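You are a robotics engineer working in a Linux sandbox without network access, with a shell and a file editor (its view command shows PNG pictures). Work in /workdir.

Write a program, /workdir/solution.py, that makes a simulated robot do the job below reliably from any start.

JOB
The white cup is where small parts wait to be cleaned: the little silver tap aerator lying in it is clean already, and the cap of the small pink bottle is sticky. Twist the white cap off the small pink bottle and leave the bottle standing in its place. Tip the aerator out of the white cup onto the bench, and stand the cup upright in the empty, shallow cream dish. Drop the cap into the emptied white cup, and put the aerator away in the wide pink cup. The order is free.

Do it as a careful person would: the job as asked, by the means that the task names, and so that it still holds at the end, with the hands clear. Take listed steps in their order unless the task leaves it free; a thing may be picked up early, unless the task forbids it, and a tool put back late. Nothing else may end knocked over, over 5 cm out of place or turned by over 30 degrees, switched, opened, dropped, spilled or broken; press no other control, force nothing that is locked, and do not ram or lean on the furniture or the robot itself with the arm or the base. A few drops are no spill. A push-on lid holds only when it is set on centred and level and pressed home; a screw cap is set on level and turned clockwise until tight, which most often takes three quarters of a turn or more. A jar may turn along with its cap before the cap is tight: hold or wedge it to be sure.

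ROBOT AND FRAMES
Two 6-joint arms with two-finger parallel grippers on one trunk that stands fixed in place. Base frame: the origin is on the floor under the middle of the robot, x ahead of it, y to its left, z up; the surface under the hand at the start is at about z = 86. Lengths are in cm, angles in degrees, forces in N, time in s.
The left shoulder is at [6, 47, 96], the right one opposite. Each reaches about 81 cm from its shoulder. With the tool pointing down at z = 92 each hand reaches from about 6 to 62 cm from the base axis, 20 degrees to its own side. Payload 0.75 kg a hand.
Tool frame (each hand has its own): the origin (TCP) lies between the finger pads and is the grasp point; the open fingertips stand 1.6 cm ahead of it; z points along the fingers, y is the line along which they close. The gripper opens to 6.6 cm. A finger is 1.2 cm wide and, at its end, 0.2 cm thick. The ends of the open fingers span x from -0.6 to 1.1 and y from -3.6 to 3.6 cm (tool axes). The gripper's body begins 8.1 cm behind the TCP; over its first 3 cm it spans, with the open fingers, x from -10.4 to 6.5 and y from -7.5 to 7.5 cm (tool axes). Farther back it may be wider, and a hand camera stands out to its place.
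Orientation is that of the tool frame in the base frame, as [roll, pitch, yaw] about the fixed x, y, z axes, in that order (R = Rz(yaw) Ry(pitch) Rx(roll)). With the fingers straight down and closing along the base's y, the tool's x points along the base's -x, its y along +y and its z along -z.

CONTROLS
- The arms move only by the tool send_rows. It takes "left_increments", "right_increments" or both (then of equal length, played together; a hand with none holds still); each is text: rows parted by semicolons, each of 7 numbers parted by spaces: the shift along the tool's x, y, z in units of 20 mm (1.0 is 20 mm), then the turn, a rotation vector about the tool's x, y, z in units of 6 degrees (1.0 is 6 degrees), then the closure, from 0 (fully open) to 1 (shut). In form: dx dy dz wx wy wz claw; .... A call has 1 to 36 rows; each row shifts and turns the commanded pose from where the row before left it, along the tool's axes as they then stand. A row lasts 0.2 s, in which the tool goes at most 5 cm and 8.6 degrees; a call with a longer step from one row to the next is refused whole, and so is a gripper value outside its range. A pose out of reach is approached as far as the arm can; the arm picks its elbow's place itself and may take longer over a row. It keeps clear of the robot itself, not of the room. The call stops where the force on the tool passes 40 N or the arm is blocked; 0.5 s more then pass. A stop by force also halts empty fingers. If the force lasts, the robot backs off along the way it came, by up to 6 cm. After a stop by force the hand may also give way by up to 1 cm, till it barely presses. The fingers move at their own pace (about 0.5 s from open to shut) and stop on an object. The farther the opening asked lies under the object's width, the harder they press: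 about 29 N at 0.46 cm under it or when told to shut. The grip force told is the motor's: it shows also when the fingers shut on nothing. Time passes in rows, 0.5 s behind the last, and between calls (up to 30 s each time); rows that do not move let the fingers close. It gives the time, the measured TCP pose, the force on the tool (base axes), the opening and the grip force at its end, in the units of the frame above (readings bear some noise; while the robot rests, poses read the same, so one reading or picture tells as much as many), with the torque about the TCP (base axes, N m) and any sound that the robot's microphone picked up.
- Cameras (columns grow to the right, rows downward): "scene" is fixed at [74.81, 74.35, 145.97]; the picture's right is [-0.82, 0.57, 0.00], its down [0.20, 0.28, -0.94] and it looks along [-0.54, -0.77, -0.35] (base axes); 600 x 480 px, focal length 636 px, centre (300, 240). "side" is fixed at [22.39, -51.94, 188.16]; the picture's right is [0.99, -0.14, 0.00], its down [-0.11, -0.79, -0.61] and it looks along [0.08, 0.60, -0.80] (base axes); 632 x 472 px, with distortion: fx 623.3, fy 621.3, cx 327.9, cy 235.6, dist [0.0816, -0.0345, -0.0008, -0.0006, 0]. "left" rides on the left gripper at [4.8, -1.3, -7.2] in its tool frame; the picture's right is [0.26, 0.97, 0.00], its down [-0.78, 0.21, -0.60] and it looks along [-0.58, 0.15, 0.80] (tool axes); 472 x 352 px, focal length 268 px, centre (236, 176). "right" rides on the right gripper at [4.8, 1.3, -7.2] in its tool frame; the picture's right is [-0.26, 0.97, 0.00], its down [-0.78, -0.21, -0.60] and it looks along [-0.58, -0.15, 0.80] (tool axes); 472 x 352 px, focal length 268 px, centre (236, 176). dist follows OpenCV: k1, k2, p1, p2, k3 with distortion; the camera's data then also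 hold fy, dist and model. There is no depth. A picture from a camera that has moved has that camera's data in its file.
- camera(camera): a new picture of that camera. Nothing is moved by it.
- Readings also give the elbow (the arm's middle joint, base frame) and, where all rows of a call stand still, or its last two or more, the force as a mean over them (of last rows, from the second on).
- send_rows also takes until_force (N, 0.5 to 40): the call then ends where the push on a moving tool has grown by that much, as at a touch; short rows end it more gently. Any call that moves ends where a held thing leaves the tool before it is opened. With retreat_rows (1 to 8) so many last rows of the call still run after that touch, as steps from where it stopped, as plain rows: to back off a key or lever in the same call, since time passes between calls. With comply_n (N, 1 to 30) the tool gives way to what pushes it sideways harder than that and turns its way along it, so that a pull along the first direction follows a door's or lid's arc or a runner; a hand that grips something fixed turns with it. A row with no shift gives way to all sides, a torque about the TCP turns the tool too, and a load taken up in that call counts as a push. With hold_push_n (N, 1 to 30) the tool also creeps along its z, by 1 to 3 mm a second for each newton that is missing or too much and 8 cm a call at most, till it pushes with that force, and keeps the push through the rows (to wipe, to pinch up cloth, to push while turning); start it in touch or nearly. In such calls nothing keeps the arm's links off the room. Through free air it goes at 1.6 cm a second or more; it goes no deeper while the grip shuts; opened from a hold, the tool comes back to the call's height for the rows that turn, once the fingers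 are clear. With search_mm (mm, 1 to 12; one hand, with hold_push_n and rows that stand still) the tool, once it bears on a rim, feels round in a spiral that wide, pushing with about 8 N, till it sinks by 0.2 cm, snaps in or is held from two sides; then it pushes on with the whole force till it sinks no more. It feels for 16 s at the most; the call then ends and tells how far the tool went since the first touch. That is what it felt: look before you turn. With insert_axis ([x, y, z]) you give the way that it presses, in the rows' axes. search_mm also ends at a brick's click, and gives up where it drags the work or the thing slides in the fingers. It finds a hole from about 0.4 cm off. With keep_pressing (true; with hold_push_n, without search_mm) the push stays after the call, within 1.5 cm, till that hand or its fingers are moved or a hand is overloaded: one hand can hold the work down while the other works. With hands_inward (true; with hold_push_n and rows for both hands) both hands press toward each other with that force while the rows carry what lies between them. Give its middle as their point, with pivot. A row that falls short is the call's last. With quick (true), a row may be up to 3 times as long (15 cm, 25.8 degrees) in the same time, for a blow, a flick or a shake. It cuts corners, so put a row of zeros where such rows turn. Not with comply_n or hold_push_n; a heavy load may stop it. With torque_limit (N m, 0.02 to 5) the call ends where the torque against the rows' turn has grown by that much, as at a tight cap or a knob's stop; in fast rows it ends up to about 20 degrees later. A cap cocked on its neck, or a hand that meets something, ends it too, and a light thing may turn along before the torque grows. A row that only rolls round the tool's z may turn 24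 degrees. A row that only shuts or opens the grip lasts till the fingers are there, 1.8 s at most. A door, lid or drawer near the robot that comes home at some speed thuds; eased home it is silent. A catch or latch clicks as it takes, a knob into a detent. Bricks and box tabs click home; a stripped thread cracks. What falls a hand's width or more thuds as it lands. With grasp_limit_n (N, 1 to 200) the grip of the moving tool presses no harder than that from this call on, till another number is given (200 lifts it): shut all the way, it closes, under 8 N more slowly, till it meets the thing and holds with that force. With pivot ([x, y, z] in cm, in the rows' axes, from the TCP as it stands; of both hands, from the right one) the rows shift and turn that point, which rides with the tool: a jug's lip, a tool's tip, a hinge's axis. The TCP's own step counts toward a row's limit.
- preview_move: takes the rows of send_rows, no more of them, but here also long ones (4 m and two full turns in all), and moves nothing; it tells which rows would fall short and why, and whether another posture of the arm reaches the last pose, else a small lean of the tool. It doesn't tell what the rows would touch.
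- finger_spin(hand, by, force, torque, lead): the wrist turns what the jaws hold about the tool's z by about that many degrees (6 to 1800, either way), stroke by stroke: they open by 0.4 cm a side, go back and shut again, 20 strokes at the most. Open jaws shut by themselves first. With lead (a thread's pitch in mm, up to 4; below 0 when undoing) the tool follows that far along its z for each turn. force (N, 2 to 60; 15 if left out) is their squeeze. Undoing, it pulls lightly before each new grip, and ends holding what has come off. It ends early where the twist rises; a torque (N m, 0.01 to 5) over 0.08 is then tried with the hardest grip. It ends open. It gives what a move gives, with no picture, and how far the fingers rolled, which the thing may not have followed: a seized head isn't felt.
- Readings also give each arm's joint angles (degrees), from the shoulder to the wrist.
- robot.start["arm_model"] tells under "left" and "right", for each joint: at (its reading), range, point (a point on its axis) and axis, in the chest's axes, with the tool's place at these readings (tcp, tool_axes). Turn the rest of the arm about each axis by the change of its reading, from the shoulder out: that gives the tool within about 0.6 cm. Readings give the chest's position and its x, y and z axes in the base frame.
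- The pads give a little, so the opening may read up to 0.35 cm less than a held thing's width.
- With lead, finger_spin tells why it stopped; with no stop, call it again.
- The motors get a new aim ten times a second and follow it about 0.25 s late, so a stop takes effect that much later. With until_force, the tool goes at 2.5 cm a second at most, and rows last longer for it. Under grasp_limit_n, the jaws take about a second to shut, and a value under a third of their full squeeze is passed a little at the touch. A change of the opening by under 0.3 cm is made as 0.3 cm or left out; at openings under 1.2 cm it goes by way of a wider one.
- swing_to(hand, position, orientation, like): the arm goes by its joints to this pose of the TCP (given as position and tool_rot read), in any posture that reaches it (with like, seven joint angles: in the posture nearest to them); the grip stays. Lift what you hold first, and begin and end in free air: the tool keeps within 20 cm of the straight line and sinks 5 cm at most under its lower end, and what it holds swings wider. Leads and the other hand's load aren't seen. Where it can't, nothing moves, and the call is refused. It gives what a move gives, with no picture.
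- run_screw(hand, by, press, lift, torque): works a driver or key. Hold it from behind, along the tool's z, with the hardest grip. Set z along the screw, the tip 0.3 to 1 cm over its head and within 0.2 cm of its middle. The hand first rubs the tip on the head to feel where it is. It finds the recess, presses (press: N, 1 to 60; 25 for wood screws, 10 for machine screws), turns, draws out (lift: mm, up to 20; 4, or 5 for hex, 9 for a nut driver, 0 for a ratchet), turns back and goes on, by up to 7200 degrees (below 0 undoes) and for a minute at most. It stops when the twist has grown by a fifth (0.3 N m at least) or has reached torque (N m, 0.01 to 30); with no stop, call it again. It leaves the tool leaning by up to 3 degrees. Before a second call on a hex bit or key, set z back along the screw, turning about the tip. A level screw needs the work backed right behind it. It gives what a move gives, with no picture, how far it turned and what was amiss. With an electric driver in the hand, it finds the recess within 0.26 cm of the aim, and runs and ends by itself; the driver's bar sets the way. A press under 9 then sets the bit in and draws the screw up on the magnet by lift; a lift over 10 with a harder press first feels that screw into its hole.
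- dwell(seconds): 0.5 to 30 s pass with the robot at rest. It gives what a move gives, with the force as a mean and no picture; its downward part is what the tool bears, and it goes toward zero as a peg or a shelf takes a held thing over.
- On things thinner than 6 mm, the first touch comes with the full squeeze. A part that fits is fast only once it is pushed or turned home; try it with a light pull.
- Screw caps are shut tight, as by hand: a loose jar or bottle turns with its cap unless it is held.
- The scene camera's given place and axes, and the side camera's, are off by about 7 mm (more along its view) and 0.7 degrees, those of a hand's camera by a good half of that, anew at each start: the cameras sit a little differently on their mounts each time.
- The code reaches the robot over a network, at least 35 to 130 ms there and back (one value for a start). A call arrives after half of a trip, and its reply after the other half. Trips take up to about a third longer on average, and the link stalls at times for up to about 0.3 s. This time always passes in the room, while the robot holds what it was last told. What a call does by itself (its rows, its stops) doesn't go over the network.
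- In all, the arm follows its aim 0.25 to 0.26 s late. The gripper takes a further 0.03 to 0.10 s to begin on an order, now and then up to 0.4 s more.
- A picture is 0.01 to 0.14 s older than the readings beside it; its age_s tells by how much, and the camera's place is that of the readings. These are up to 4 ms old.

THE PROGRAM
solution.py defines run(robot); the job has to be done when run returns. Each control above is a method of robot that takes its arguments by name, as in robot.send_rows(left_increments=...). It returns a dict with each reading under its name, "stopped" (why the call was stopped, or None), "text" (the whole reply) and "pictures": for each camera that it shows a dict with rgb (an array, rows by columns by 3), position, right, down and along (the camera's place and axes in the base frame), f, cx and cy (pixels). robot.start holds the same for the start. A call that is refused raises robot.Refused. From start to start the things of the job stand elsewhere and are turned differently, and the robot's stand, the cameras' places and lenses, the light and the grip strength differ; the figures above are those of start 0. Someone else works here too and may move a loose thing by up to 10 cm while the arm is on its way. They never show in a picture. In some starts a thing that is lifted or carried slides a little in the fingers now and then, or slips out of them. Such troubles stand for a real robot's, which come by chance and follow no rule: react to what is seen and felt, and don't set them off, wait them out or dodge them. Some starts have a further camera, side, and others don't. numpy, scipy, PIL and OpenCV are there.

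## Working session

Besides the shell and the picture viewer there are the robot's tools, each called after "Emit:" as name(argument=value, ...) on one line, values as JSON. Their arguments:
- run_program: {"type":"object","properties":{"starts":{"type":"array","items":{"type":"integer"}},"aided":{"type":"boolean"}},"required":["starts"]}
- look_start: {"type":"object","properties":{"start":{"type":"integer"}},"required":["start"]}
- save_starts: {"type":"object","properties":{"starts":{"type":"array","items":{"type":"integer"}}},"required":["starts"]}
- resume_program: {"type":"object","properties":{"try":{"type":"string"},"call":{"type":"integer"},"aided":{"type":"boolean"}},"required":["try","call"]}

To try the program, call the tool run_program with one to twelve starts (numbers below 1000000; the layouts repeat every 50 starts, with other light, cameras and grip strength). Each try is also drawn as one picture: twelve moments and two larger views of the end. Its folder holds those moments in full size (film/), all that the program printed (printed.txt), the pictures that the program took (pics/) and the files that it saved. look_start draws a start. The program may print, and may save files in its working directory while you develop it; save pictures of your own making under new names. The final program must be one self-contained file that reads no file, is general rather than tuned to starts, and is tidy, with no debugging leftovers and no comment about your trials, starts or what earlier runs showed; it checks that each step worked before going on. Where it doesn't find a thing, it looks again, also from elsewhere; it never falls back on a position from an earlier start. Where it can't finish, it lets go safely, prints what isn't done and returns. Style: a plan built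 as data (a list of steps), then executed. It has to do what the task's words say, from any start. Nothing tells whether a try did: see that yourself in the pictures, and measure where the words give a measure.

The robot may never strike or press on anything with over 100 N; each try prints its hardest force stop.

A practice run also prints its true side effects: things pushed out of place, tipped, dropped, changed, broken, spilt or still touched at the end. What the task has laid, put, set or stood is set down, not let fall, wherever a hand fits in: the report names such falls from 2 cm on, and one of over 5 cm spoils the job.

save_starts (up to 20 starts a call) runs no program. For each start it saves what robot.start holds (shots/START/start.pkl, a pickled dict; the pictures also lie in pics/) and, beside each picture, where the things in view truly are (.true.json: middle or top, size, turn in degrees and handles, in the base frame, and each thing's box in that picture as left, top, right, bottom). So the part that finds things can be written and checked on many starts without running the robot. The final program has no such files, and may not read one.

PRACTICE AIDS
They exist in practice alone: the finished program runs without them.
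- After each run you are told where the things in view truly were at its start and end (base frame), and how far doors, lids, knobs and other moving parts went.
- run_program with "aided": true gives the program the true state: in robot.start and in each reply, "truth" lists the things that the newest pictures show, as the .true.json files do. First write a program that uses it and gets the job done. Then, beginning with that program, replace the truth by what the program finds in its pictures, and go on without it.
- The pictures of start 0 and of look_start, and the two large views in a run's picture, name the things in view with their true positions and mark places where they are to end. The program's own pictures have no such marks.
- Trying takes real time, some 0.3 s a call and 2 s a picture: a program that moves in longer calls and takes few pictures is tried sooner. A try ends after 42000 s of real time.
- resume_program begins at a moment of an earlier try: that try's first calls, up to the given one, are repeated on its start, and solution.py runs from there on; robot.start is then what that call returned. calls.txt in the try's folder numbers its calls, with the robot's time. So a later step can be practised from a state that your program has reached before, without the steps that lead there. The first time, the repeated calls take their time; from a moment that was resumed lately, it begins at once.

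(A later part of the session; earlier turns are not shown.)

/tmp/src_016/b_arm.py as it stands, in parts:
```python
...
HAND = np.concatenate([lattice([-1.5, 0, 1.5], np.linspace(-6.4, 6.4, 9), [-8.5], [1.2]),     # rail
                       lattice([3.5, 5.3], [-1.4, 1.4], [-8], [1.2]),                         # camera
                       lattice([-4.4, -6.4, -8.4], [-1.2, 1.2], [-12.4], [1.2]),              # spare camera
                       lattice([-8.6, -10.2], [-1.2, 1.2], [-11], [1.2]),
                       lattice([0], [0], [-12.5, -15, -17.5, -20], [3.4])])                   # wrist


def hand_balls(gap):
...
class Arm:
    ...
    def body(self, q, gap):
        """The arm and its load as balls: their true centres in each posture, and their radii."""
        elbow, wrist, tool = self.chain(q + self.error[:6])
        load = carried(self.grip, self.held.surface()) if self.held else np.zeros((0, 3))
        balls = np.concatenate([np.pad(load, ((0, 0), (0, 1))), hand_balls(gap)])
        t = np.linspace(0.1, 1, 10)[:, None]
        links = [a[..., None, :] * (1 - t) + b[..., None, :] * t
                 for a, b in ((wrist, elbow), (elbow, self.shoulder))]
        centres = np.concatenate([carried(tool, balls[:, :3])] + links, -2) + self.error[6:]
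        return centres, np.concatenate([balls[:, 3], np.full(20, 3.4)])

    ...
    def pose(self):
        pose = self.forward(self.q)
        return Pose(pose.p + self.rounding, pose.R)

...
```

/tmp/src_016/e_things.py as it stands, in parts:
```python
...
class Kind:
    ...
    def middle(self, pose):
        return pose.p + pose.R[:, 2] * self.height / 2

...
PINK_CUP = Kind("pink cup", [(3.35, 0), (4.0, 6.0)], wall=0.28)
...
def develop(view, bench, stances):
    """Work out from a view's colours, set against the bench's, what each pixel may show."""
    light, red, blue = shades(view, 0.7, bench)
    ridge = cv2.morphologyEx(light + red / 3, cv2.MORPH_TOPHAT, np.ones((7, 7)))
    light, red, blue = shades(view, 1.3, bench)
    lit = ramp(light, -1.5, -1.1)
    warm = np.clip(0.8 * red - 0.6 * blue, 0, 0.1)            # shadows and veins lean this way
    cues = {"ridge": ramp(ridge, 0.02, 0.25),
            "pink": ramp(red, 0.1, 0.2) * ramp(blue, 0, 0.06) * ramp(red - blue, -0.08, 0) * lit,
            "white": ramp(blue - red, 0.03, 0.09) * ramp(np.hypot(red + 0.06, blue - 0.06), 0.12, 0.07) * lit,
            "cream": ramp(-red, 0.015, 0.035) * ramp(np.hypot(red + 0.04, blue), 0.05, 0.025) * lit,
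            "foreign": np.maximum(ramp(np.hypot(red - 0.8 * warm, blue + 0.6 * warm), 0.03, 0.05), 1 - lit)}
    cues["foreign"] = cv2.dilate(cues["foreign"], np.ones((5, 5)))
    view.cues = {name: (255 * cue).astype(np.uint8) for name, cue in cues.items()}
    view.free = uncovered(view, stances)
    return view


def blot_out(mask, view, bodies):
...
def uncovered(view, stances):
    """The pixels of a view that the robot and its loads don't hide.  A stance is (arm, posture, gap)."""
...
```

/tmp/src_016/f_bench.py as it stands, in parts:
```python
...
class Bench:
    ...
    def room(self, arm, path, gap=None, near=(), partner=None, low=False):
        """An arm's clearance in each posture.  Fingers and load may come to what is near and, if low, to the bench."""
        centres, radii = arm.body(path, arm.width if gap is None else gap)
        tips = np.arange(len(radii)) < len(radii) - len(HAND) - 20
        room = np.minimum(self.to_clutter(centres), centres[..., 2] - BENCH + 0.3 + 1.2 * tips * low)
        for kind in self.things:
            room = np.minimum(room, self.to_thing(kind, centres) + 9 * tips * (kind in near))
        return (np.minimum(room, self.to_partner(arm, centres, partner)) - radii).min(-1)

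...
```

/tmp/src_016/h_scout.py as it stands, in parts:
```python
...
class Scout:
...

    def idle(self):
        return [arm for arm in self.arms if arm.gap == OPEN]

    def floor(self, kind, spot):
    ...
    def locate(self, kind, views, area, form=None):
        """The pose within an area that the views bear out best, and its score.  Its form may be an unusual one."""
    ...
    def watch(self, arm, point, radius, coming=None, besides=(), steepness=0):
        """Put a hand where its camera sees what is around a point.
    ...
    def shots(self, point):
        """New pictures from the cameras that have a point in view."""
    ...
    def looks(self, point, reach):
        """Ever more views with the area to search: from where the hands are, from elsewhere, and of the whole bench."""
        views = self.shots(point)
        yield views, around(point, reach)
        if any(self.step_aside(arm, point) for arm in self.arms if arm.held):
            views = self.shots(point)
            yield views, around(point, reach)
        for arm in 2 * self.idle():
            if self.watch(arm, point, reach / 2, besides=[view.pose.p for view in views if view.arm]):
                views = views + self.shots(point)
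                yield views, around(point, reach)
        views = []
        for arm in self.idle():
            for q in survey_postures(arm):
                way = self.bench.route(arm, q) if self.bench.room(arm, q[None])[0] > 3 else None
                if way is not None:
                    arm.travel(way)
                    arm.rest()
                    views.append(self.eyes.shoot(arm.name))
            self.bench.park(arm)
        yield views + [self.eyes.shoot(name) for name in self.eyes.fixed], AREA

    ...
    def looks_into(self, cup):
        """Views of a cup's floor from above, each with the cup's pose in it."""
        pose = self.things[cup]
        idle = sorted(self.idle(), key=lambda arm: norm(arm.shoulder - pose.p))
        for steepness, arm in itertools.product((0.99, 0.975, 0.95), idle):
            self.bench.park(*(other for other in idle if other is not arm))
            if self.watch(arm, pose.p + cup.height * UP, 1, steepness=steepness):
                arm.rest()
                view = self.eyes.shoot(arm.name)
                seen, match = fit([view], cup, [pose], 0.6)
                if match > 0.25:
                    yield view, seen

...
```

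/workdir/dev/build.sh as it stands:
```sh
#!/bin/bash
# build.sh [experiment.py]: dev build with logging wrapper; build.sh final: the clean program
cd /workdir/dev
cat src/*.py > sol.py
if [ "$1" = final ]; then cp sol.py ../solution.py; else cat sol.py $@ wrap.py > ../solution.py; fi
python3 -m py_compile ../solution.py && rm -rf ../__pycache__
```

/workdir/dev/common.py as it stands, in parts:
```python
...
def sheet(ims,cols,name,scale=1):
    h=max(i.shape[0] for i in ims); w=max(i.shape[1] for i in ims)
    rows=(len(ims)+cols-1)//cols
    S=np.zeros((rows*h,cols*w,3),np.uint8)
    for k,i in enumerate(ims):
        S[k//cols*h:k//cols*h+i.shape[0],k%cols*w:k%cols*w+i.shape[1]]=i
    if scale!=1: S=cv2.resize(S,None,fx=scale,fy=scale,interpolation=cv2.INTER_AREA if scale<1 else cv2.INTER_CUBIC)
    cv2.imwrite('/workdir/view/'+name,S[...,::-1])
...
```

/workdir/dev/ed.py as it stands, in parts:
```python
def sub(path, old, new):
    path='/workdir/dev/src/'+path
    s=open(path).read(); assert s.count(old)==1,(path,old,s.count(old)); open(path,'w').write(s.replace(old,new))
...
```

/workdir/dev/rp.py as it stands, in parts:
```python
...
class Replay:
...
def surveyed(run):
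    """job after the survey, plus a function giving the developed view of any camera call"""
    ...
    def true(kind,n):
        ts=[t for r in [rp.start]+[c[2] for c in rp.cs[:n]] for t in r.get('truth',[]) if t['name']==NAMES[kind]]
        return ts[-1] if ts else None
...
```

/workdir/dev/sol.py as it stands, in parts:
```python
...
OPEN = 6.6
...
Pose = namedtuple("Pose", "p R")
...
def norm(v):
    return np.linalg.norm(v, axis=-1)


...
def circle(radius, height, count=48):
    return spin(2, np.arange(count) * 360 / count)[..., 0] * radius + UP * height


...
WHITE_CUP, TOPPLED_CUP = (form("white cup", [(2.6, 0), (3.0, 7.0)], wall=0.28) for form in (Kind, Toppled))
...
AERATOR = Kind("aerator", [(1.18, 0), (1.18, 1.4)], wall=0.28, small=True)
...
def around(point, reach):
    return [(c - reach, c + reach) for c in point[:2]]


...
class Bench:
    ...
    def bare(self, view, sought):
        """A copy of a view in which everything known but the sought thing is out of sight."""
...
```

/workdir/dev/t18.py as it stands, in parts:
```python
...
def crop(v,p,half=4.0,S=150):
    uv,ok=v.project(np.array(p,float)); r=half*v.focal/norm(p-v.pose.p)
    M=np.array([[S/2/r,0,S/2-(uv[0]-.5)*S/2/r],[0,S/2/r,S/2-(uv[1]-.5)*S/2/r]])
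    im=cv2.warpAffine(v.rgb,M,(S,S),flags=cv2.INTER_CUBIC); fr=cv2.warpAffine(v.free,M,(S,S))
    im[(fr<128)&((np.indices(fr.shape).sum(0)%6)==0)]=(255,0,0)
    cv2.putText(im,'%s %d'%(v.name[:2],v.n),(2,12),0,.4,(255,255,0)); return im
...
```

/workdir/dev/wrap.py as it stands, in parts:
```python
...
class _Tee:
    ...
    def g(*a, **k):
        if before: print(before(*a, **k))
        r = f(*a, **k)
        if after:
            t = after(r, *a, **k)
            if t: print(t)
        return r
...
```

```bash
cd /workdir/dev; cat rp.py; grep -n "def sheet" -A14 common.py; grep -n "def crop" -A10 t18.py
```

```text
"""replay a logged run offline with the current sources"""
from off import *
from common import pics
class Done(BaseException): pass
class Replay:
    class Refused(Exception): pass
    def __init__(s,run,upto=None):
        s.start,s.cs=calls(run); s.k=0; s.upto=upto or len(s.cs)
    def __getattr__(s,name):
        if name.startswith('_'): raise AttributeError(name)
        def call(**kw):
            if s.k>=s.upto or s.cs[s.k][0]!=name: raise Done(s.k)
            s.k+=1; r=s.cs[s.k-1][2]
            if 'refused' in r: raise s.Refused(r['refused'])
            return r
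        return call
NAMES={WHITE_CUP:'rinsing cup',PINK_CUP:'mixing cup',BOTTLE:'mini rose water bottle',DISH:'trinket dish',CAP:'mini rose water bottle cap',AERATOR:'tap aerator'}
def surveyed(run):
    """job after the survey, plus a function giving the developed view of any camera call"""
    rp=Replay(run); job=Job(rp)
    import io,contextlib
    with contextlib.redirect_stdout(io.StringIO()): job.survey()
    job.after=rp.k
    def at(n):
        for nm,kw,r in rp.cs[:n]:
            if 'left_position' in r: job.robot.reading=r
    def view(n):
        at(n); rp.k=n-1; v=job.scout.eyes.shoot(rp.cs[n-1][1]['camera']); v.n=n; v.name=rp.cs[n-1][1]['camera']; return v
    def true(kind,n):
        ts=[t for r in [rp.start]+[c[2] for c in rp.cs[:n]] for t in r.get('truth',[]) if t['name']==NAMES[kind]]
        return ts[-1] if ts else None
    groups=[]
    for n,c,p in pics(run):
        if n>job.after:
            if groups and groups[-1][-1]==n-1: groups[-1].append(n)
            else: groups.append([n])
    job.at=at; job.true=true; job.groups=groups
    return job,view
9:def sheet(ims,cols,name,scale=1):
10-    h=max(i.shape[0] for i in ims); w=max(i.shape[1] for i in ims)
11-    rows=(len(ims)+cols-1)//cols
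12-    S=np.zeros((rows*h,cols*w,3),np.uint8)
13-    for k,i in enumerate(ims):
14-        S[k//cols*h:k//cols*h+i.shape[0],k%cols*w:k%cols*w+i.shape[1]]=i
15-    if scale!=1: S=cv2.resize(S,None,fx=scale,fy=scale,interpolation=cv2.INTER_AREA if scale<1 else cv2.INTER_CUBIC)
16-    cv2.imwrite('/workdir/view/'+name,S[...,::-1])
17-def log(run): return pickle.load(open(glob.glob(f'/workdir/runs/{run}*/log.pkl')[0],'rb'))
18-def proj(p,P):
19-    P=np.asarray(P,float)-p['position']
20-    z=P@p['along']; x=P@p['right']/z; y=P@p['down']/z
21-    if 'dist' in p:
22-        k1,k2,p1,p2,k3=p['dist']; r=x*x+y*y; g=1+k1*r+k2*r*r+k3*r**3
23-        x,y=x*g+2*p1*x*y+p2*(r+2*x*x), y*g+p1*(r+2*y*y)+2*p2*x*y
2:def crop(v,p,half=4.0,S=150):
3-    uv,ok=v.project(np.array(p,float)); r=half*v.focal/norm(p-v.pose.p)
4-    M=np.array([[S/2/r,0,S/2-(uv[0]-.5)*S/2/r],[0,S/2/r,S/2-(uv[1]-.5)*S/2/r]])
5-    im=cv2.warpAffine(v.rgb,M,(S,S),flags=cv2.INTER_CUBIC); fr=cv2.warpAffine(v.free,M,(S,S))
6-    im[(fr<128)&((np.indices(fr.shape).sum(0)%6)==0)]=(255,0,0)
7-    cv2.putText(im,'%s %d'%(v.name[:2],v.n),(2,12),0,.4,(255,255,0)); return im
8-if __name__=='__main__':
9-    ims=[]
10-    job,view=surveyed('010_start0'); V=[view(n) for n in (87,88,89)]
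11-    ims+=[crop(v,np.array(job.true(AERATOR,89)['centre'])) for v in V]+[crop(v,np.array([50.15,-8.05,87.3])) for v in V]
12-    job,view=surveyed('010_start54'); print(job.groups)
```

```bash
cd /workdir/dev; ./build.sh; cat > t51.py <<'E'
from rp import *
from t18 import crop
job,view=surveyed('016_start108'); print([g for g in job.groups if 165<g[0]<212])
job.things[WHITE_CUP]=Pose(np.array([53,-22.9,86.4]),np.eye(3))
V=[job.bench.bare(view(n),AERATOR) for g in job.groups if 172<g[-1]<183 for n in g]
ims=[crop(v,np.array(p),5,170) for p in ([40.8,-41.4,87.1],[57.05,-28.04,87.2],[40.15,-44.7,87.2]) for v in V]
sheet(ims,len(V),'a.png')
E
python3 t51.py
```

```text
[[168, 169, 170, 171], [173, 174, 175], [180, 181, 182], [195, 196], [200], [206], [208, 209]]
```

View /workdir/view/a.png

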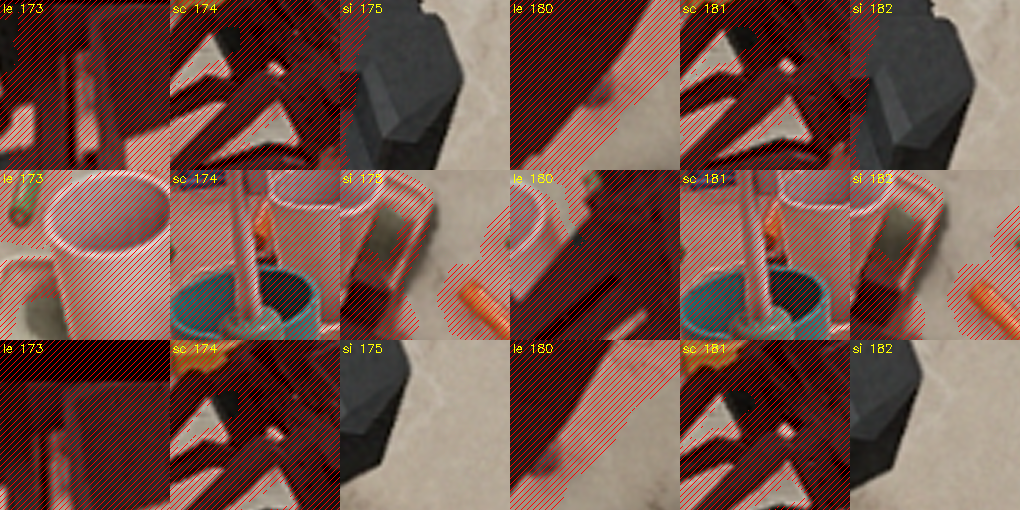

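```bash
cd /workdir/dev; cat > t52.py <<'E'
from rp import *
job,view=surveyed('016_start108')
ims=[]
for n in (175,174,196):
    v=view(n); im=v.rgb.copy(); im[(v.free<128)&((np.indices(v.free.shape).sum(0)%5)==0)]=(255,0,0); ims.append(im[100:460,120:560])
sheet(ims,3,'a.png')
E
python3 t52.py
```

```text
(no output)
```

View /workdir/view/a.png

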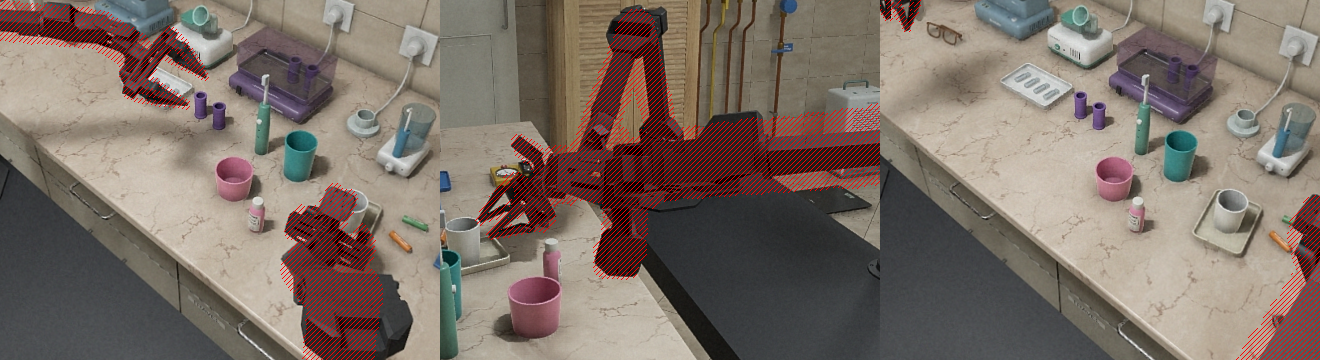

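```bash
cd /workdir/dev; cat > /tmp/e5.py <<'E'
import sys,re; sys.path.insert(0,'/workdir/dev')
from ed import *
sub('b_arm.py','''[3.4])])                   # wrist
''','''[3.4])])                   # wrist
LINKS = np.array(9 * [3.4] + [6.8] + 10 * [3.4])       # radii of the balls along forearm, elbow and upper arm
''')
sub('b_arm.py','np.concatenate([balls[:, 3], np.full(20, 3.4)])','np.concatenate([balls[:, 3], LINKS])')
sub('f_bench.py','len(radii) - len(HAND) - 20','len(radii) - len(HAND) - len(LINKS)')
sub('h_scout.py','''    def idle(self):
        return [arm for arm in self.arms if arm.gap == OPEN]
''','''    def idle(self, point):
        """The arms with an open hand, first the one that is nearer to a point."""
        return sorted((arm for arm in self.arms if arm.gap == OPEN), key=lambda arm: norm(arm.shoulder - point))
''')
sub('h_scout.py','''        for arm in 2 * self.idle():
            if self.watch(arm, point, reach / 2, besides=[view.pose.p for view in views if view.arm]):
                views = views + self.shots(point)
                yield views, around(point, reach)
        views = []
        for arm in self.idle():''','''        for arm in 2 * self.idle(point):
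            if self.watch(arm, point, reach / 2, besides=[view.pose.p for view in views if view.arm]):
                new = self.shots(point)
                views = new + [old for old in views if all(norm(old.pose.p - view.pose.p) > 1 for view in new)]
                yield views, around(point, reach)
        views = []
        for arm in self.idle(point):''')
sub('h_scout.py','''        idle = sorted(self.idle(), key=lambda arm: norm(arm.shoulder - pose.p))
''','''        idle = self.idle(pose.p)
''')
E
python3 /tmp/e5.py; ./build.sh; grep -n "idle(" src/*.py | cut -c1-120; (timeout 500 python3 t10.py 0 1 2 3 4 5 6 7 8 9 > /tmp/m1.txt 2>&1 &) ; timeout 500 python3 t10.py 10 11 12 13 14 15 16 17 18 19 > /tmp/m2.txt 2>&1; sleep 15; cat /tmp/m1.txt /tmp/m2.txt | wc -l; cat /tmp/m1.txt /tmp/m2.txt | grep -ciE 'error|trouble|no room'; python3 - <<'E'
import sys; sys.path.insert(0,'/workdir/dev')
from rp import *
job,view=surveyed('016_start108')
job.things[WHITE_CUP]=Pose(np.array([53,-22.9,86.4]),np.eye(3)); job.things[AERATOR]=Pose(np.array([41.1,-41.4,86]),np.eye(3))
for ns in ((173,174,175),(173,180,181,182)):
    p,s=job.scout.locate(AERATOR,[view(n) for n in ns],around(job.things[AERATOR].p,16)); print(ns,p.p.round(1),round(s,2))
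E
```

```text
src/h_scout.py:30:    def idle(self, point):
src/h_scout.py:124:        for arm in 2 * self.idle(point):
src/h_scout.py:130:        for arm in self.idle(point):
src/h_scout.py:166:        idle = self.idle(pose.p)
20
0
(173, 174, 175) [ 38.4 -43.5  87.2] 0.77
(173, 180, 181, 182) [ 56.9 -28.   87.2] 0.71
```

```bash
cd /workdir/dev; cat > t52.py <<'E'
from rp import *
from t18 import crop
job,view=surveyed('016_start108')
V=[view(n) for n in (173,174,175)]
ims=[crop(v,np.array([38.4,-43.5,87.2]),12,300) for v in V]
for im in ims: cv2.circle(im,(150,150),15,(0,255,0),1)
sheet(ims,3,'a.png')
print([ (v.name,(v.cues['foreign'].shape)) for v in V])
E
python3 t52.py
```

```text
[('left', (352, 472)), ('scene', (480, 600)), ('side', (472, 632))]
```

View /workdir/view/a.png

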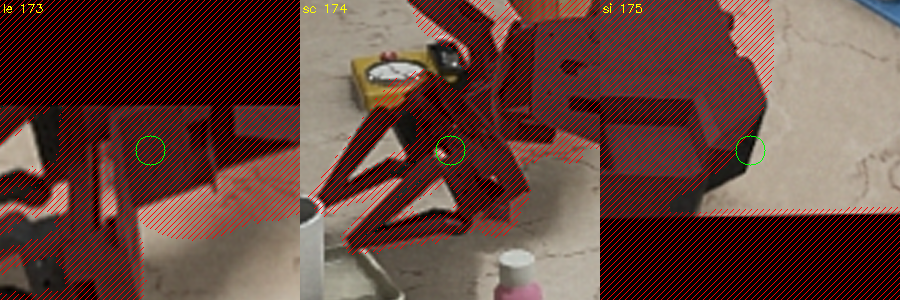

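```bash
cd /workdir/dev; cat > t53.py <<'E'
from rp import *
import glob
res=[]
for run in sys.argv[1:]:
    job,view=surveyed(run)
    for g in job.groups:
        c,a=job.true(WHITE_CUP,g[-1]),job.true(AERATOR,g[-1])
        if not(c and a) or abs(c['centre'][2]-89.9)>.1 or a['centre'][2]>87.3 or len(g)<2: continue
        p=np.array(a['centre'])
        if norm((p-job.things[PINK_CUP].p)[:2])<4: continue
        job.things[WHITE_CUP]=Pose(np.array(c['centre'])-[0,0,3.5],np.eye(3)); job.things[AERATOR]=Pose(p*[1,1,0]+[0,0,86],np.eye(3))
        V=[view(n) for n in g]
        q,s=job.scout.locate(AERATOR,V,around(p,16)); e=norm((AERATOR.middle(q)-p)[:2])
        print(run,g[-1],'T' if e<1 else 'F','%.2f'%s,'%.2f'%e,flush=True)
E
R1="016_start108 016_start100 016_start104 016_start109 016_start110 016_start119"; R2="012_start8 012_start11 012_start13 012_start15 012_start17 015_start50"
(python3 t53.py $R1 > /tmp/o1.txt 2>&1 &); python3 t53.py $R2 > /tmp/o2.txt 2>&1; sleep 20
cat > /tmp/e6.py <<'E'
import sys,re; sys.path.insert(0,'/workdir/dev')
from ed import *
sub('e_things.py','''    view.free = uncovered(view, stances)
''','''    free = uncovered(view, stances)
    stray = ndimage.binary_dilation(free == 0, iterations=15, mask=lit < 0.5) & (free > 0)     # more of the black robot
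    view.free = free * ~ndimage.binary_dilation(stray, iterations=3)
''')
E
python3 /tmp/e6.py; ./build.sh; (python3 t53.py $R1 > /tmp/n1.txt 2>&1 &); python3 t53.py $R2 > /tmp/n2.txt 2>&1; sleep 25; paste <(cat /tmp/o1.txt /tmp/o2.txt) <(cat /tmp/n1.txt /tmp/n2.txt | cut -d' ' -f2-) | awk '{d=$4-$8; if(d<0)d=-d; n++; if($3!=$7||d>0.04||$3=="F")print} END{print n" groups"}'
```

```text
016_start108 166 F 0.76 2.23	166 F 0.26 16.40
016_start108 171 F 0.75 2.23	171 F 0.24 16.50
016_start108 175 F 0.77 2.75	175 F 0.25 16.37
016_start108 182 F 0.70 2.06	182 F 0.27 16.45
016_start108 196 F 0.82 1.14	196 F 0.82 1.14
016_start100 133 F 0.34 13.74	133 F 0.34 13.74
016_start100 138 F 0.29 13.61	138 F 0.29 13.61
016_start100 199 T 1.09 0.30	199 T 1.04 0.33
016_start100 211 T 1.08 0.46	211 T 1.02 0.48
016_start109 161 T 1.17 0.29	161 T 1.13 0.29
016_start109 172 T 0.95 0.21	172 T 0.89 0.22
012_start11 129 F 0.30 5.93	129 F 0.33 17.96
012_start11 134 F 0.35 5.65	134 F 0.34 17.89
012_start11 137 F 0.29 6.30	137 F 0.25 9.46
015_start50 170 F 0.74 1.14	170 F 0.74 1.14
015_start50 173 F 0.74 1.10	173 F 0.74 1.10
86 groups
```

```bash
cd /workdir/dev; sed -i 's/     # more of the black robot/    # more of the black robot/' src/e_things.py; awk 'length>120{print FILENAME": "FNR": "length}' src/*.py; ./build.sh; rm -rf /tmp/src_017; cp -r src /tmp/src_017; grep -c "_swapped" ../solution.py
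```

```text
0
```

Emit:
run_program(starts=[20,21,22,23,24,25,26,27,28,29,30,31])

```text
start 20: the program ran to its end; ended at 620 s after 439 calls; force stops 0; side effects: none; picture: runs/017_start20/film.png
truly, at the start (base frame, cm): mini rose water bottle middle [40.0, -5.0, 90.0], turned -90.0 degrees; rinsing cup middle [31.9, -18.5, 89.5], turned -172.0 degrees; care bench front strip top [38.0, 7.0, 86.0], turned -90.0 degrees; trinket dish middle [52.8, -14.9, 86.8], turned -141.0 degrees; mini rose water bottle cap middle [40.0, -5.0, 93.7], turned -90.0 degrees; mixing cup middle [40.4, 29.2, 89.0], turned -164.0 degrees; battery tester spring contact middle [35.1, -52.6, 89.0], slid to -0.0 (shut 0.0, open 0.3); battery tester middle [38.2, -55.0, 87.8], turned -90.0 degrees; battery tester test button middle [39.8, -58.0, 88.2], slid to -0.0 (shut 0.0, open 0.2); tablet crusher lever middle [58.0, -37.6, 94.8], turned to -70.0 degrees (shut -70.0, open 8.0); calcium tablet middle [56.0, -53.8, 86.7], turned -90.0 degrees; saline pod middle [58.2, 44.9, 86.9], turned -1.0 degrees; saline pod middle [58.2, 48.5, 86.9], turned -4.0 degrees; calcium tablet middle [56.0, -57.0, 86.7], turned -90.0 degrees; saline pod middle [58.2, 41.3, 86.9], turned -3.0 degrees; tablet dish middle [56.0, -57.0, 86.6], turned -90.0 degrees
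truly, at the end (base frame, cm): mini rose water bottle middle [39.9, -5.2, 90.0], turned -90.0 degrees; rinsing cup middle [52.9, -14.8, 89.9], turned 118.0 degrees; care bench front strip top [38.0, 7.0, 86.0], turned -90.0 degrees; trinket dish middle [52.8, -14.9, 86.8], turned -141.0 degrees; tap aerator middle [40.2, 29.0, 87.1], turned -7.0 degrees; mixing cup middle [40.4, 29.2, 89.0], turned -164.0 degrees; battery tester spring contact middle [35.1, -52.6, 89.0], slid to -0.0 (shut 0.0, open 0.3); battery tester middle [38.2, -55.0, 87.8], turned -90.0 degrees; battery tester test button middle [39.8, -58.0, 88.2], slid to -0.0 (shut 0.0, open 0.2); tablet crusher lever middle [58.0, -37.6, 94.8], turned to -70.0 degrees (shut -70.0, open 8.0); calcium tablet middle [56.0, -53.8, 86.7], turned -90.0 degrees; saline pod middle [58.2, 44.9, 86.9], turned -1.0 degrees; saline pod middle [58.2, 48.5, 86.9], turned -4.0 degrees; calcium tablet middle [56.0, -57.0, 86.7], turned -90.0 degrees; saline pod middle [58.2, 41.3, 86.9], turned -3.0 degrees; tablet dish middle [56.0, -57.0, 86.6], turned -90.0 degrees
truly, parts that move: battery tester spring contact slides from 0 (shut) to 3 (open) mm: -0 at the start, -0 to -0 on the way, -0 at the end; battery tester test button slides from 0 (shut) to 2 (open) mm: -0 at the start, -0 to -0 on the way, -0 at the end; tablet crusher lever turns from -70 (shut) to 8 (open) degrees: -70 at the start, -70 to -70 on the way, -70 at the end; electric toothbrush button slides from 0 (shut) to 2 (open) mm: -0 at the start, -0 to -0 on the way, -0 at the end; roller heater switch turns from -7 (shut) to 7 (open) degrees: -7 at the start, -7 to -7 on the way, -7 at the end; roller heater lid turns from 0 (shut) to 105 (open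) degrees: -0 at the start, -0 to -0 on the way, -0 at the end; cordless water flosser dial turns from 0 (shut) to 120 (open) degrees: 0 at the start, 0 to 0 on the way, 0 at the end; battery charger switch turns from -7 (shut) to 7 (open) degrees: -7 at the start, -7 to -7 on the way, -7 at the end
[439] real 982 cpu 61

start 21: the program ran to its end; ended at 646 s after 443 calls; force stops 0; side effects: none; picture: runs/017_start21/film.png
truly, at the start (base frame, cm): mini rose water bottle middle [35.0, -10.0, 90.0], turned -90.0 degrees; rinsing cup middle [29.7, -34.0, 89.5], turned 4.0 degrees; care bench front strip top [33.0, 2.0, 86.0], turned -90.0 degrees; trinket dish middle [55.7, -21.1, 86.8], turned 164.0 degrees; mini rose water bottle cap middle [35.0, -10.0, 93.7], turned -90.0 degrees; tap aerator middle [29.7, -34.0, 87.1], turned 4.0 degrees; mixing cup middle [31.3, 12.2, 89.0], turned -179.0 degrees; battery tester spring contact middle [30.1, -57.6, 89.0], slid to -0.0 (shut 0.0, open 0.3); tablet crusher lever middle [53.0, -42.6, 94.8], turned to -70.0 degrees (shut -70.0, open 8.0); battery tester middle [33.2, -60.0, 87.8], turned -90.0 degrees; battery tester test button middle [34.8, -63.0, 88.2], slid to -0.0 (shut 0.0, open 0.2); saline pod middle [53.2, 43.5, 86.9], turned -4.0 degrees; tablet crusher middle [53.0, -46.0, 87.6], turned 0.0 degrees; saline pod middle [53.2, 39.9, 86.9], turned -1.0 degrees; calcium tablet middle [51.0, -58.8, 86.7], turned -90.0 degrees; saline pod middle [53.2, 36.3, 86.9], turned -3.0 degrees
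truly, at the end (base frame, cm): mini rose water bottle middle [34.6, -10.5, 90.0], turned -91.0 degrees; rinsing cup middle [55.7, -21.3, 89.9], turned 44.0 degrees; care bench front strip top [33.0, 2.0, 86.0], turned -90.0 degrees; trinket dish middle [55.7, -21.1, 86.8], turned 163.0 degrees; mini rose water bottle cap middle [56.7, -21.6, 87.5], turned -167.0 degrees; tap aerator middle [31.5, 12.3, 87.1], turned -94.0 degrees; mixing cup middle [31.3, 12.2, 89.0], turned -179.0 degrees; battery tester spring contact middle [30.1, -57.6, 89.0], slid to -0.0 (shut 0.0, open 0.3); tablet crusher lever middle [53.0, -42.6, 94.8], turned to -70.0 degrees (shut -70.0, open 8.0); battery tester middle [33.2, -60.0, 87.8], turned -90.0 degrees; battery tester test button middle [34.8, -63.0, 88.2], slid to -0.0 (shut 0.0, open 0.2); saline pod middle [53.2, 43.5, 86.9], turned -4.0 degrees; tablet crusher middle [53.0, -46.0, 87.6], turned 0.0 degrees; saline pod middle [53.2, 39.9, 86.9], turned -1.0 degrees; calcium tablet middle [51.0, -58.8, 86.7], turned -90.0 degrees; saline pod middle [53.2, 36.3, 86.9], turned -3.0 degrees
truly, parts that move: battery tester spring contact slides from 0 (shut) to 3 (open) mm: -0 at the start, -0 to -0 on the way, -0 at the end; tablet crusher lever turns from -70 (shut) to 8 (open) degrees: -70 at the start, -70 to -70 on the way, -70 at the end; battery tester test button slides from 0 (shut) to 2 (open) mm: -0 at the start, -0 to -0 on the way, -0 at the end; roller heater lid turns from 0 (shut) to 105 (open) degrees: -0 at the start, -0 to -0 on the way, -0 at the end; roller heater switch turns from -7 (shut) to 7 (open) degrees: -7 at the start, -7 to -7 on the way, -7 at the end; electric toothbrush button slides from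 0 (shut) to 2 (open) mm: -0 at the start, -0 to -0 on the way, -0 at the end; nebuliser chamber lid turns from 0 (shut) to 105 (open) degrees: -0 at the start, -0 to -0 on the way, -0 at the end; cordless water flosser dial turns from 0 (shut) to 120 (open) degrees: 0 at the start, 0 to 0 on the way, 0 at the end
[443] real 1048 cpu 60

start 22: the program ran to its end; ended at 1096 s after 755 calls; force stops 0; side effects: none; picture: runs/017_start22/film.png
truly, at the start (base frame, cm): mini rose water bottle middle [35.0, -5.0, 90.0], turned -90.0 degrees; rinsing cup middle [26.3, -26.8, 89.5], turned 111.0 degrees; care bench front strip top [33.0, 7.0, 86.0], turned -90.0 degrees; trinket dish middle [50.4, -16.0, 86.8], turned -29.0 degrees; mini rose water bottle cap middle [35.0, -5.0, 93.7], turned -90.0 degrees; tap aerator middle [26.3, -26.8, 87.1], turned 111.0 degrees; mixing cup middle [36.1, 10.8, 89.0], turned -145.0 degrees; battery tester spring contact middle [30.1, -52.6, 89.0], slid to -0.0 (shut 0.0, open 0.3); battery tester middle [33.2, -55.0, 87.8], turned -90.0 degrees; battery tester test button middle [34.8, -58.0, 88.2], slid to -0.0 (shut 0.0, open 0.2); tablet crusher lever middle [53.0, -37.6, 94.8], turned to -70.0 degrees (shut -70.0, open 8.0); calcium tablet middle [51.0, -53.8, 86.7], turned -90.0 degrees; saline pod middle [53.2, 48.5, 86.9], turned -4.0 degrees; saline pod middle [53.2, 44.9, 86.9], turned -1.0 degrees; calcium tablet middle [51.0, -57.0, 86.7], turned -90.0 degrees; saline pod middle [53.2, 41.3, 86.9], turned -3.0 degrees
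truly, at the end (base frame, cm): mini rose water bottle middle [34.5, -5.3, 90.0], turned -93.0 degrees; rinsing cup middle [50.6, -15.9, 89.9], turned -170.0 degrees; care bench front strip top [33.0, 7.0, 86.0], turned -90.0 degrees; trinket dish middle [50.4, -16.0, 86.8], turned -29.0 degrees; mini rose water bottle cap middle [51.5, -16.5, 87.5], turned -129.0 degrees; tap aerator middle [35.9, 11.0, 87.1], turned 108.0 degrees; mixing cup middle [36.1, 10.4, 89.0], turned -147.0 degrees; battery tester spring contact middle [30.1, -52.6, 89.0], slid to -0.0 (shut 0.0, open 0.3); battery tester middle [33.2, -55.0, 87.8], turned -90.0 degrees; battery tester test button middle [34.8, -58.0, 88.2], slid to -0.0 (shut 0.0, open 0.2); tablet crusher lever middle [53.0, -37.6, 94.8], turned to -70.0 degrees (shut -70.0, open 8.0); calcium tablet middle [51.0, -53.8, 86.7], turned -90.0 degrees; saline pod middle [53.2, 48.5, 86.9], turned -4.0 degrees; saline pod middle [53.2, 44.9, 86.9], turned -1.0 degrees; calcium tablet middle [51.0, -57.0, 86.7], turned -90.0 degrees; saline pod middle [53.2, 41.3, 86.9], turned -3.0 degrees
truly, parts that move: battery tester spring contact slides from 0 (shut) to 3 (open) mm: -0 at the start, -0 to -0 on the way, -0 at the end; battery tester test button slides from 0 (shut) to 2 (open) mm: -0 at the start, -0 to -0 on the way, -0 at the end; tablet crusher lever turns from -70 (shut) to 8 (open) degrees: -70 at the start, -70 to -70 on the way, -70 at the end; roller heater lid turns from 0 (shut) to 105 (open) degrees: -0 at the start, -0 to -0 on the way, -0 at the end; roller heater switch turns from -7 (shut) to 7 (open) degrees: -7 at the start, -7 to -7 on the way, -7 at the end; electric toothbrush button slides from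 0 (shut) to 2 (open) mm: -0 at the start, -0 to -0 on the way, -0 at the end; cordless water flosser dial turns from 0 (shut) to 120 (open) degrees: 0 at the start, 0 to 0 on the way, 0 at the end; battery charger switch turns from -7 (shut) to 7 (open) degrees: -7 at the start, -7 to -7 on the way, -7 at the end
[755] real 1714 cpu 179

start 23: the program ran to its end; ended at 627 s after 430 calls; force stops 0; side effects: none; picture: runs/017_start23/film.png
truly, at the start (base frame, cm): mini rose water bottle middle [35.0, 0.0, 90.0], turned -90.0 degrees; rinsing cup middle [42.3, -24.7, 89.5], turned -39.0 degrees; care bench front strip top [33.0, 12.0, 86.0], turned -90.0 degrees; trinket dish middle [46.7, -12.7, 86.8], turned -174.0 degrees; mini rose water bottle cap middle [35.0, 0.0, 93.7], turned -90.0 degrees; mixing cup middle [38.9, 15.6, 89.0], turned -52.0 degrees; battery tester spring contact middle [30.1, -47.6, 89.0], slid to -0.0 (shut 0.0, open 0.3); battery tester test button middle [34.8, -53.0, 88.2], slid to -0.0 (shut 0.0, open 0.2); battery tester middle [33.2, -50.0, 87.8], turned -90.0 degrees; tablet crusher lever middle [53.0, -32.6, 94.8], turned to -70.0 degrees (shut -70.0, open 8.0); calcium tablet middle [51.0, -48.8, 86.7], turned -90.0 degrees; calcium tablet middle [51.0, -52.0, 86.7], turned -90.0 degrees; tablet dish middle [51.0, -52.0, 86.6], turned -90.0 degrees; calcium tablet middle [51.0, -55.2, 86.7], turned -90.0 degrees; saline pod middle [53.2, 46.3, 86.9], turned -3.0 degrees; saline pod middle [53.2, 49.9, 86.9], turned -1.0 degrees
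truly, at the end (base frame, cm): mini rose water bottle middle [34.9, -0.2, 90.0], turned -90.0 degrees; rinsing cup middle [46.5, -12.3, 89.9], turned 52.0 degrees; care bench front strip top [33.0, 12.0, 86.0], turned -90.0 degrees; trinket dish middle [46.7, -12.7, 86.8], turned -174.0 degrees; tap aerator middle [38.8, 15.7, 87.1], turned 155.0 degrees; mixing cup middle [38.9, 15.6, 89.0], turned -53.0 degrees; battery tester spring contact middle [30.1, -47.6, 89.0], slid to -0.0 (shut 0.0, open 0.3); battery tester test button middle [34.8, -53.0, 88.2], slid to -0.0 (shut 0.0, open 0.2); battery tester middle [33.2, -50.0, 87.8], turned -90.0 degrees; tablet crusher lever middle [53.0, -32.6, 94.8], turned to -70.0 degrees (shut -70.0, open 8.0); calcium tablet middle [51.0, -48.8, 86.7], turned -90.0 degrees; calcium tablet middle [51.0, -52.0, 86.7], turned -90.0 degrees; tablet dish middle [51.0, -52.0, 86.6], turned -90.0 degrees; calcium tablet middle [51.0, -55.2, 86.7], turned -90.0 degrees; saline pod middle [53.2, 46.3, 86.9], turned -3.0 degrees; saline pod middle [53.2, 42.7, 86.9], turned -1.0 degrees
truly, parts that move: battery tester spring contact slides from 0 (shut) to 3 (open) mm: -0 at the start, -0 to -0 on the way, -0 at the end; battery tester test button slides from 0 (shut) to 2 (open) mm: -0 at the start, -0 to -0 on the way, -0 at the end; tablet crusher lever turns from -70 (shut) to 8 (open) degrees: -70 at the start, -70 to -70 on the way, -70 at the end; electric toothbrush button slides from 0 (shut) to 2 (open) mm: -0 at the start, -0 to -0 on the way, -0 at the end; roller heater lid turns from 0 (shut) to 105 (open) degrees: -0 at the start, -0 to -0 on the way, -0 at the end; roller heater switch turns from -7 (shut) to 7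 (open) degrees: -7 at the start, -7 to -7 on the way, -7 at the end; cordless water flosser dial turns from 0 (shut) to 120 (open) degrees: 0 at the start, 0 to 0 on the way, 0 at the end; battery charger switch turns from -7 (shut) to 7 (open) degrees: -7 at the start, -7 to -7 on the way, -7 at the end
[430] real 1012 cpu 58

start 24: the program ran to its end; ended at 669 s after 443 calls; force stops 0; side effects: none; picture: runs/017_start24/film.png
truly, at the start (base frame, cm): mini rose water bottle middle [35.0, -5.0, 90.0], turned -90.0 degrees; rinsing cup middle [43.7, -29.9, 89.5], turned 111.0 degrees; care bench front strip top [33.0, 7.0, 86.0], turned -90.0 degrees; trinket dish middle [51.6, -15.4, 86.8], turned 27.0 degrees; mini rose water bottle cap middle [35.0, -5.0, 93.7], turned -90.0 degrees; tap aerator middle [43.7, -29.9, 87.1], turned 111.0 degrees; mixing cup middle [38.6, 20.4, 89.0], turned -179.0 degrees; battery tester spring contact middle [30.1, -52.6, 89.0], slid to -0.0 (shut 0.0, open 0.3); battery tester middle [33.2, -55.0, 87.8], turned -90.0 degrees; battery tester test button middle [34.8, -58.0, 88.2], slid to -0.0 (shut 0.0, open 0.2); tablet crusher lever middle [53.0, -37.6, 94.8], turned to -70.0 degrees (shut -70.0, open 8.0); calcium tablet middle [51.0, -53.8, 86.7], turned -90.0 degrees; saline pod middle [53.2, 48.5, 86.9], turned -4.0 degrees; saline pod middle [53.2, 44.9, 86.9], turned -1.0 degrees; saline pod middle [53.2, 41.3, 86.9], turned -3.0 degrees; calcium tablet middle [51.0, -57.0, 86.7], turned -90.0 degrees
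truly, at the end (base frame, cm): mini rose water bottle middle [34.9, -5.2, 90.0], turned -90.0 degrees; rinsing cup middle [51.6, -15.1, 89.9], turned 151.0 degrees; care bench front strip top [33.0, 7.0, 86.0], turned -90.0 degrees; trinket dish middle [51.6, -15.4, 86.8], turned 27.0 degrees; mini rose water bottle cap middle [52.2, -15.1, 87.5], turned -88.0 degrees; tap aerator middle [37.6, 19.0, 87.1], turned 98.0 degrees; mixing cup middle [38.6, 20.4, 89.0], turned -179.0 degrees; battery tester spring contact middle [30.1, -52.6, 89.0], slid to -0.0 (shut 0.0, open 0.3); battery tester middle [33.2, -55.0, 87.8], turned -90.0 degrees; battery tester test button middle [34.8, -58.0, 88.2], slid to -0.0 (shut 0.0, open 0.2); tablet crusher lever middle [53.0, -37.6, 94.8], turned to -70.0 degrees (shut -70.0, open 8.0); calcium tablet middle [51.0, -53.8, 86.7], turned -90.0 degrees; saline pod middle [53.2, 44.9, 86.9], turned -1.0 degrees; calcium tablet middle [51.0, -57.0, 86.7], turned -90.0 degrees; saline pod middle [53.2, 41.3, 86.9], turned -3.0 degrees; tablet dish middle [51.0, -57.0, 86.6], turned -90.0 degrees
truly, parts that move: battery tester spring contact slides from 0 (shut) to 3 (open) mm: -0 at the start, -0 to -0 on the way, -0 at the end; battery tester test button slides from 0 (shut) to 2 (open) mm: -0 at the start, -0 to -0 on the way, -0 at the end; tablet crusher lever turns from -70 (shut) to 8 (open) degrees: -70 at the start, -70 to -70 on the way, -70 at the end; electric toothbrush button slides from 0 (shut) to 2 (open) mm: -0 at the start, -0 to -0 on the way, -0 at the end; roller heater lid turns from 0 (shut) to 105 (open) degrees: -0 at the start, -0 to -0 on the way, -0 at the end; roller heater switch turns from -7 (shut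) to 7 (open) degrees: -7 at the start, -7 to -7 on the way, -7 at the end; cordless water flosser dial turns from 0 (shut) to 120 (open) degrees: 0 at the start, 0 to 0 on the way, 0 at the end; battery charger switch turns from -7 (shut) to 7 (open) degrees: -7 at the start, -7 to -7 on the way, -7 at the end
[443] real 1064 cpu 58

start 25: the program ran to its end; ended at 692 s after 517 calls; force stops 0; side effects: none; picture: runs/017_start25/film.png
truly, at the start (base frame, cm): mini rose water bottle middle [40.0, 0.0, 90.0], turned -90.0 degrees; rinsing cup middle [34.2, -17.1, 89.5], turned -73.0 degrees; care bench front strip top [38.0, 12.0, 86.0], turned -90.0 degrees; trinket dish middle [52.7, -10.1, 86.8], turned 168.0 degrees; mini rose water bottle cap middle [40.0, 0.0, 93.7], turned -90.0 degrees; tap aerator middle [34.2, -17.1, 87.1], turned -73.0 degrees; mixing cup middle [46.0, 11.9, 89.0], turned -30.0 degrees; battery tester spring contact middle [35.1, -47.6, 89.0], slid to -0.0 (shut 0.0, open 0.3); battery tester test button middle [39.8, -53.0, 88.2], slid to -0.0 (shut 0.0, open 0.2); battery tester middle [38.2, -50.0, 87.8], turned -90.0 degrees; tablet crusher lever middle [58.0, -32.6, 94.8], turned to -70.0 degrees (shut -70.0, open 8.0); calcium tablet middle [56.0, -48.8, 86.7], turned -90.0 degrees; calcium tablet middle [56.0, -52.0, 86.7], turned -90.0 degrees; tablet dish middle [56.0, -52.0, 86.6], turned -90.0 degrees; calcium tablet middle [56.0, -55.2, 86.7], turned -90.0 degrees; saline pod middle [58.2, 46.3, 86.9], turned -3.0 degrees
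truly, at the end (base frame, cm): mini rose water bottle middle [39.9, -0.4, 90.0], turned -91.0 degrees; rinsing cup middle [53.4, -9.9, 89.9], turned -103.0 degrees; care bench front strip top [38.0, 12.0, 86.0], turned -90.0 degrees; trinket dish middle [52.7, -10.1, 86.8], turned 168.0 degrees; tap aerator middle [45.7, 11.8, 87.1], turned 63.0 degrees; mixing cup middle [46.0, 11.9, 89.0], turned -30.0 degrees; battery tester spring contact middle [35.1, -47.6, 89.0], slid to -0.0 (shut 0.0, open 0.3); battery tester test button middle [39.8, -53.0, 88.2], slid to -0.0 (shut 0.0, open 0.2); battery tester middle [38.2, -50.0, 87.8], turned -90.0 degrees; tablet crusher lever middle [58.0, -32.6, 94.8], turned to -70.0 degrees (shut -70.0, open 8.0); calcium tablet middle [56.0, -48.8, 86.7], turned -90.0 degrees; calcium tablet middle [56.0, -52.0, 86.7], turned -90.0 degrees; tablet dish middle [56.0, -52.0, 86.6], turned -90.0 degrees; calcium tablet middle [56.0, -55.2, 86.7], turned -90.0 degrees; saline pod tray middle [58.0, 48.0, 86.9], turned -87.0 degrees; saline pod middle [58.2, 53.5, 86.9], turned -4.0 degrees
truly, parts that move: battery tester spring contact slides from 0 (shut) to 3 (open) mm: -0 at the start, -0 to -0 on the way, -0 at the end; battery tester test button slides from 0 (shut) to 2 (open) mm: -0 at the start, -0 to -0 on the way, -0 at the end; tablet crusher lever turns from -70 (shut) to 8 (open) degrees: -70 at the start, -70 to -70 on the way, -70 at the end; electric toothbrush button slides from 0 (shut) to 2 (open) mm: -0 at the start, -0 to -0 on the way, -0 at the end; roller heater lid turns from 0 (shut) to 105 (open) degrees: -0 at the start, -0 to -0 on the way, -0 at the end; cordless water flosser dial turns from 0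 (shut) to 120 (open) degrees: 0 at the start, 0 to 0 on the way, 0 at the end; battery charger switch turns from -7 (shut) to 7 (open) degrees: -7 at the start, -7 to -7 on the way, -7 at the end; batteries drawer slides from 0 (shut) to 370 (open) mm: 0 at the start, 0 to 0 on the way, 0 at the end
[517] real 1105 cpu 63

start 26: the program ran to its end; ended at 662 s after 451 calls; force stops 0; side effects: none; picture: runs/017_start26/film.png
truly, at the start (base frame, cm): mini rose water bottle middle [40.0, -5.0, 90.0], turned -90.0 degrees; rinsing cup middle [28.3, -13.5, 89.5], turned 8.0 degrees; care bench front strip top [38.0, 7.0, 86.0], turned -90.0 degrees; trinket dish middle [52.1, -18.4, 86.8], turned -179.0 degrees; mini rose water bottle cap middle [40.0, -5.0, 93.7], turned -90.0 degrees; mixing cup middle [37.2, 27.1, 89.0], turned -70.0 degrees; battery tester spring contact middle [35.1, -52.6, 89.0], slid to -0.0 (shut 0.0, open 0.3); battery tester middle [38.2, -55.0, 87.8], turned -90.0 degrees; battery tester test button middle [39.8, -58.0, 88.2], slid to -0.0 (shut 0.0, open 0.2); tablet crusher lever middle [58.0, -37.6, 94.8], turned to -70.0 degrees (shut -70.0, open 8.0); calcium tablet middle [56.0, -53.8, 86.7], turned -90.0 degrees; saline pod middle [58.2, 48.5, 86.9], turned -4.0 degrees; saline pod middle [58.2, 44.9, 86.9], turned -1.0 degrees; calcium tablet middle [56.0, -57.0, 86.7], turned -90.0 degrees; saline pod middle [58.2, 41.3, 86.9], turned -3.0 degrees; tablet dish middle [56.0, -57.0, 86.6], turned -90.0 degrees
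truly, at the end (base frame, cm): mini rose water bottle middle [39.9, -5.4, 90.0], turned -91.0 degrees; rinsing cup middle [52.7, -17.7, 89.9], turned 88.0 degrees; care bench front strip top [38.0, 7.0, 86.0], turned -90.0 degrees; trinket dish middle [52.1, -18.4, 86.8], turned -179.0 degrees; tap aerator middle [37.1, 27.1, 87.1], turned 15.0 degrees; mixing cup middle [37.2, 27.1, 89.0], turned -70.0 degrees; battery tester spring contact middle [35.1, -52.6, 89.0], slid to -0.0 (shut 0.0, open 0.3); battery tester middle [38.2, -55.0, 87.8], turned -90.0 degrees; battery tester test button middle [39.8, -58.0, 88.2], slid to -0.0 (shut 0.0, open 0.2); tablet crusher lever middle [58.0, -37.6, 94.8], turned to -70.0 degrees (shut -70.0, open 8.0); calcium tablet middle [56.0, -53.8, 86.7], turned -90.0 degrees; saline pod middle [58.2, 48.5, 86.9], turned -4.0 degrees; calcium tablet middle [56.0, -57.0, 86.7], turned -90.0 degrees; saline pod middle [58.2, 44.9, 86.9], turned -1.0 degrees; tablet dish middle [56.0, -57.0, 86.6], turned -90.0 degrees; saline pod middle [58.2, 41.3, 86.9], turned -3.0 degrees
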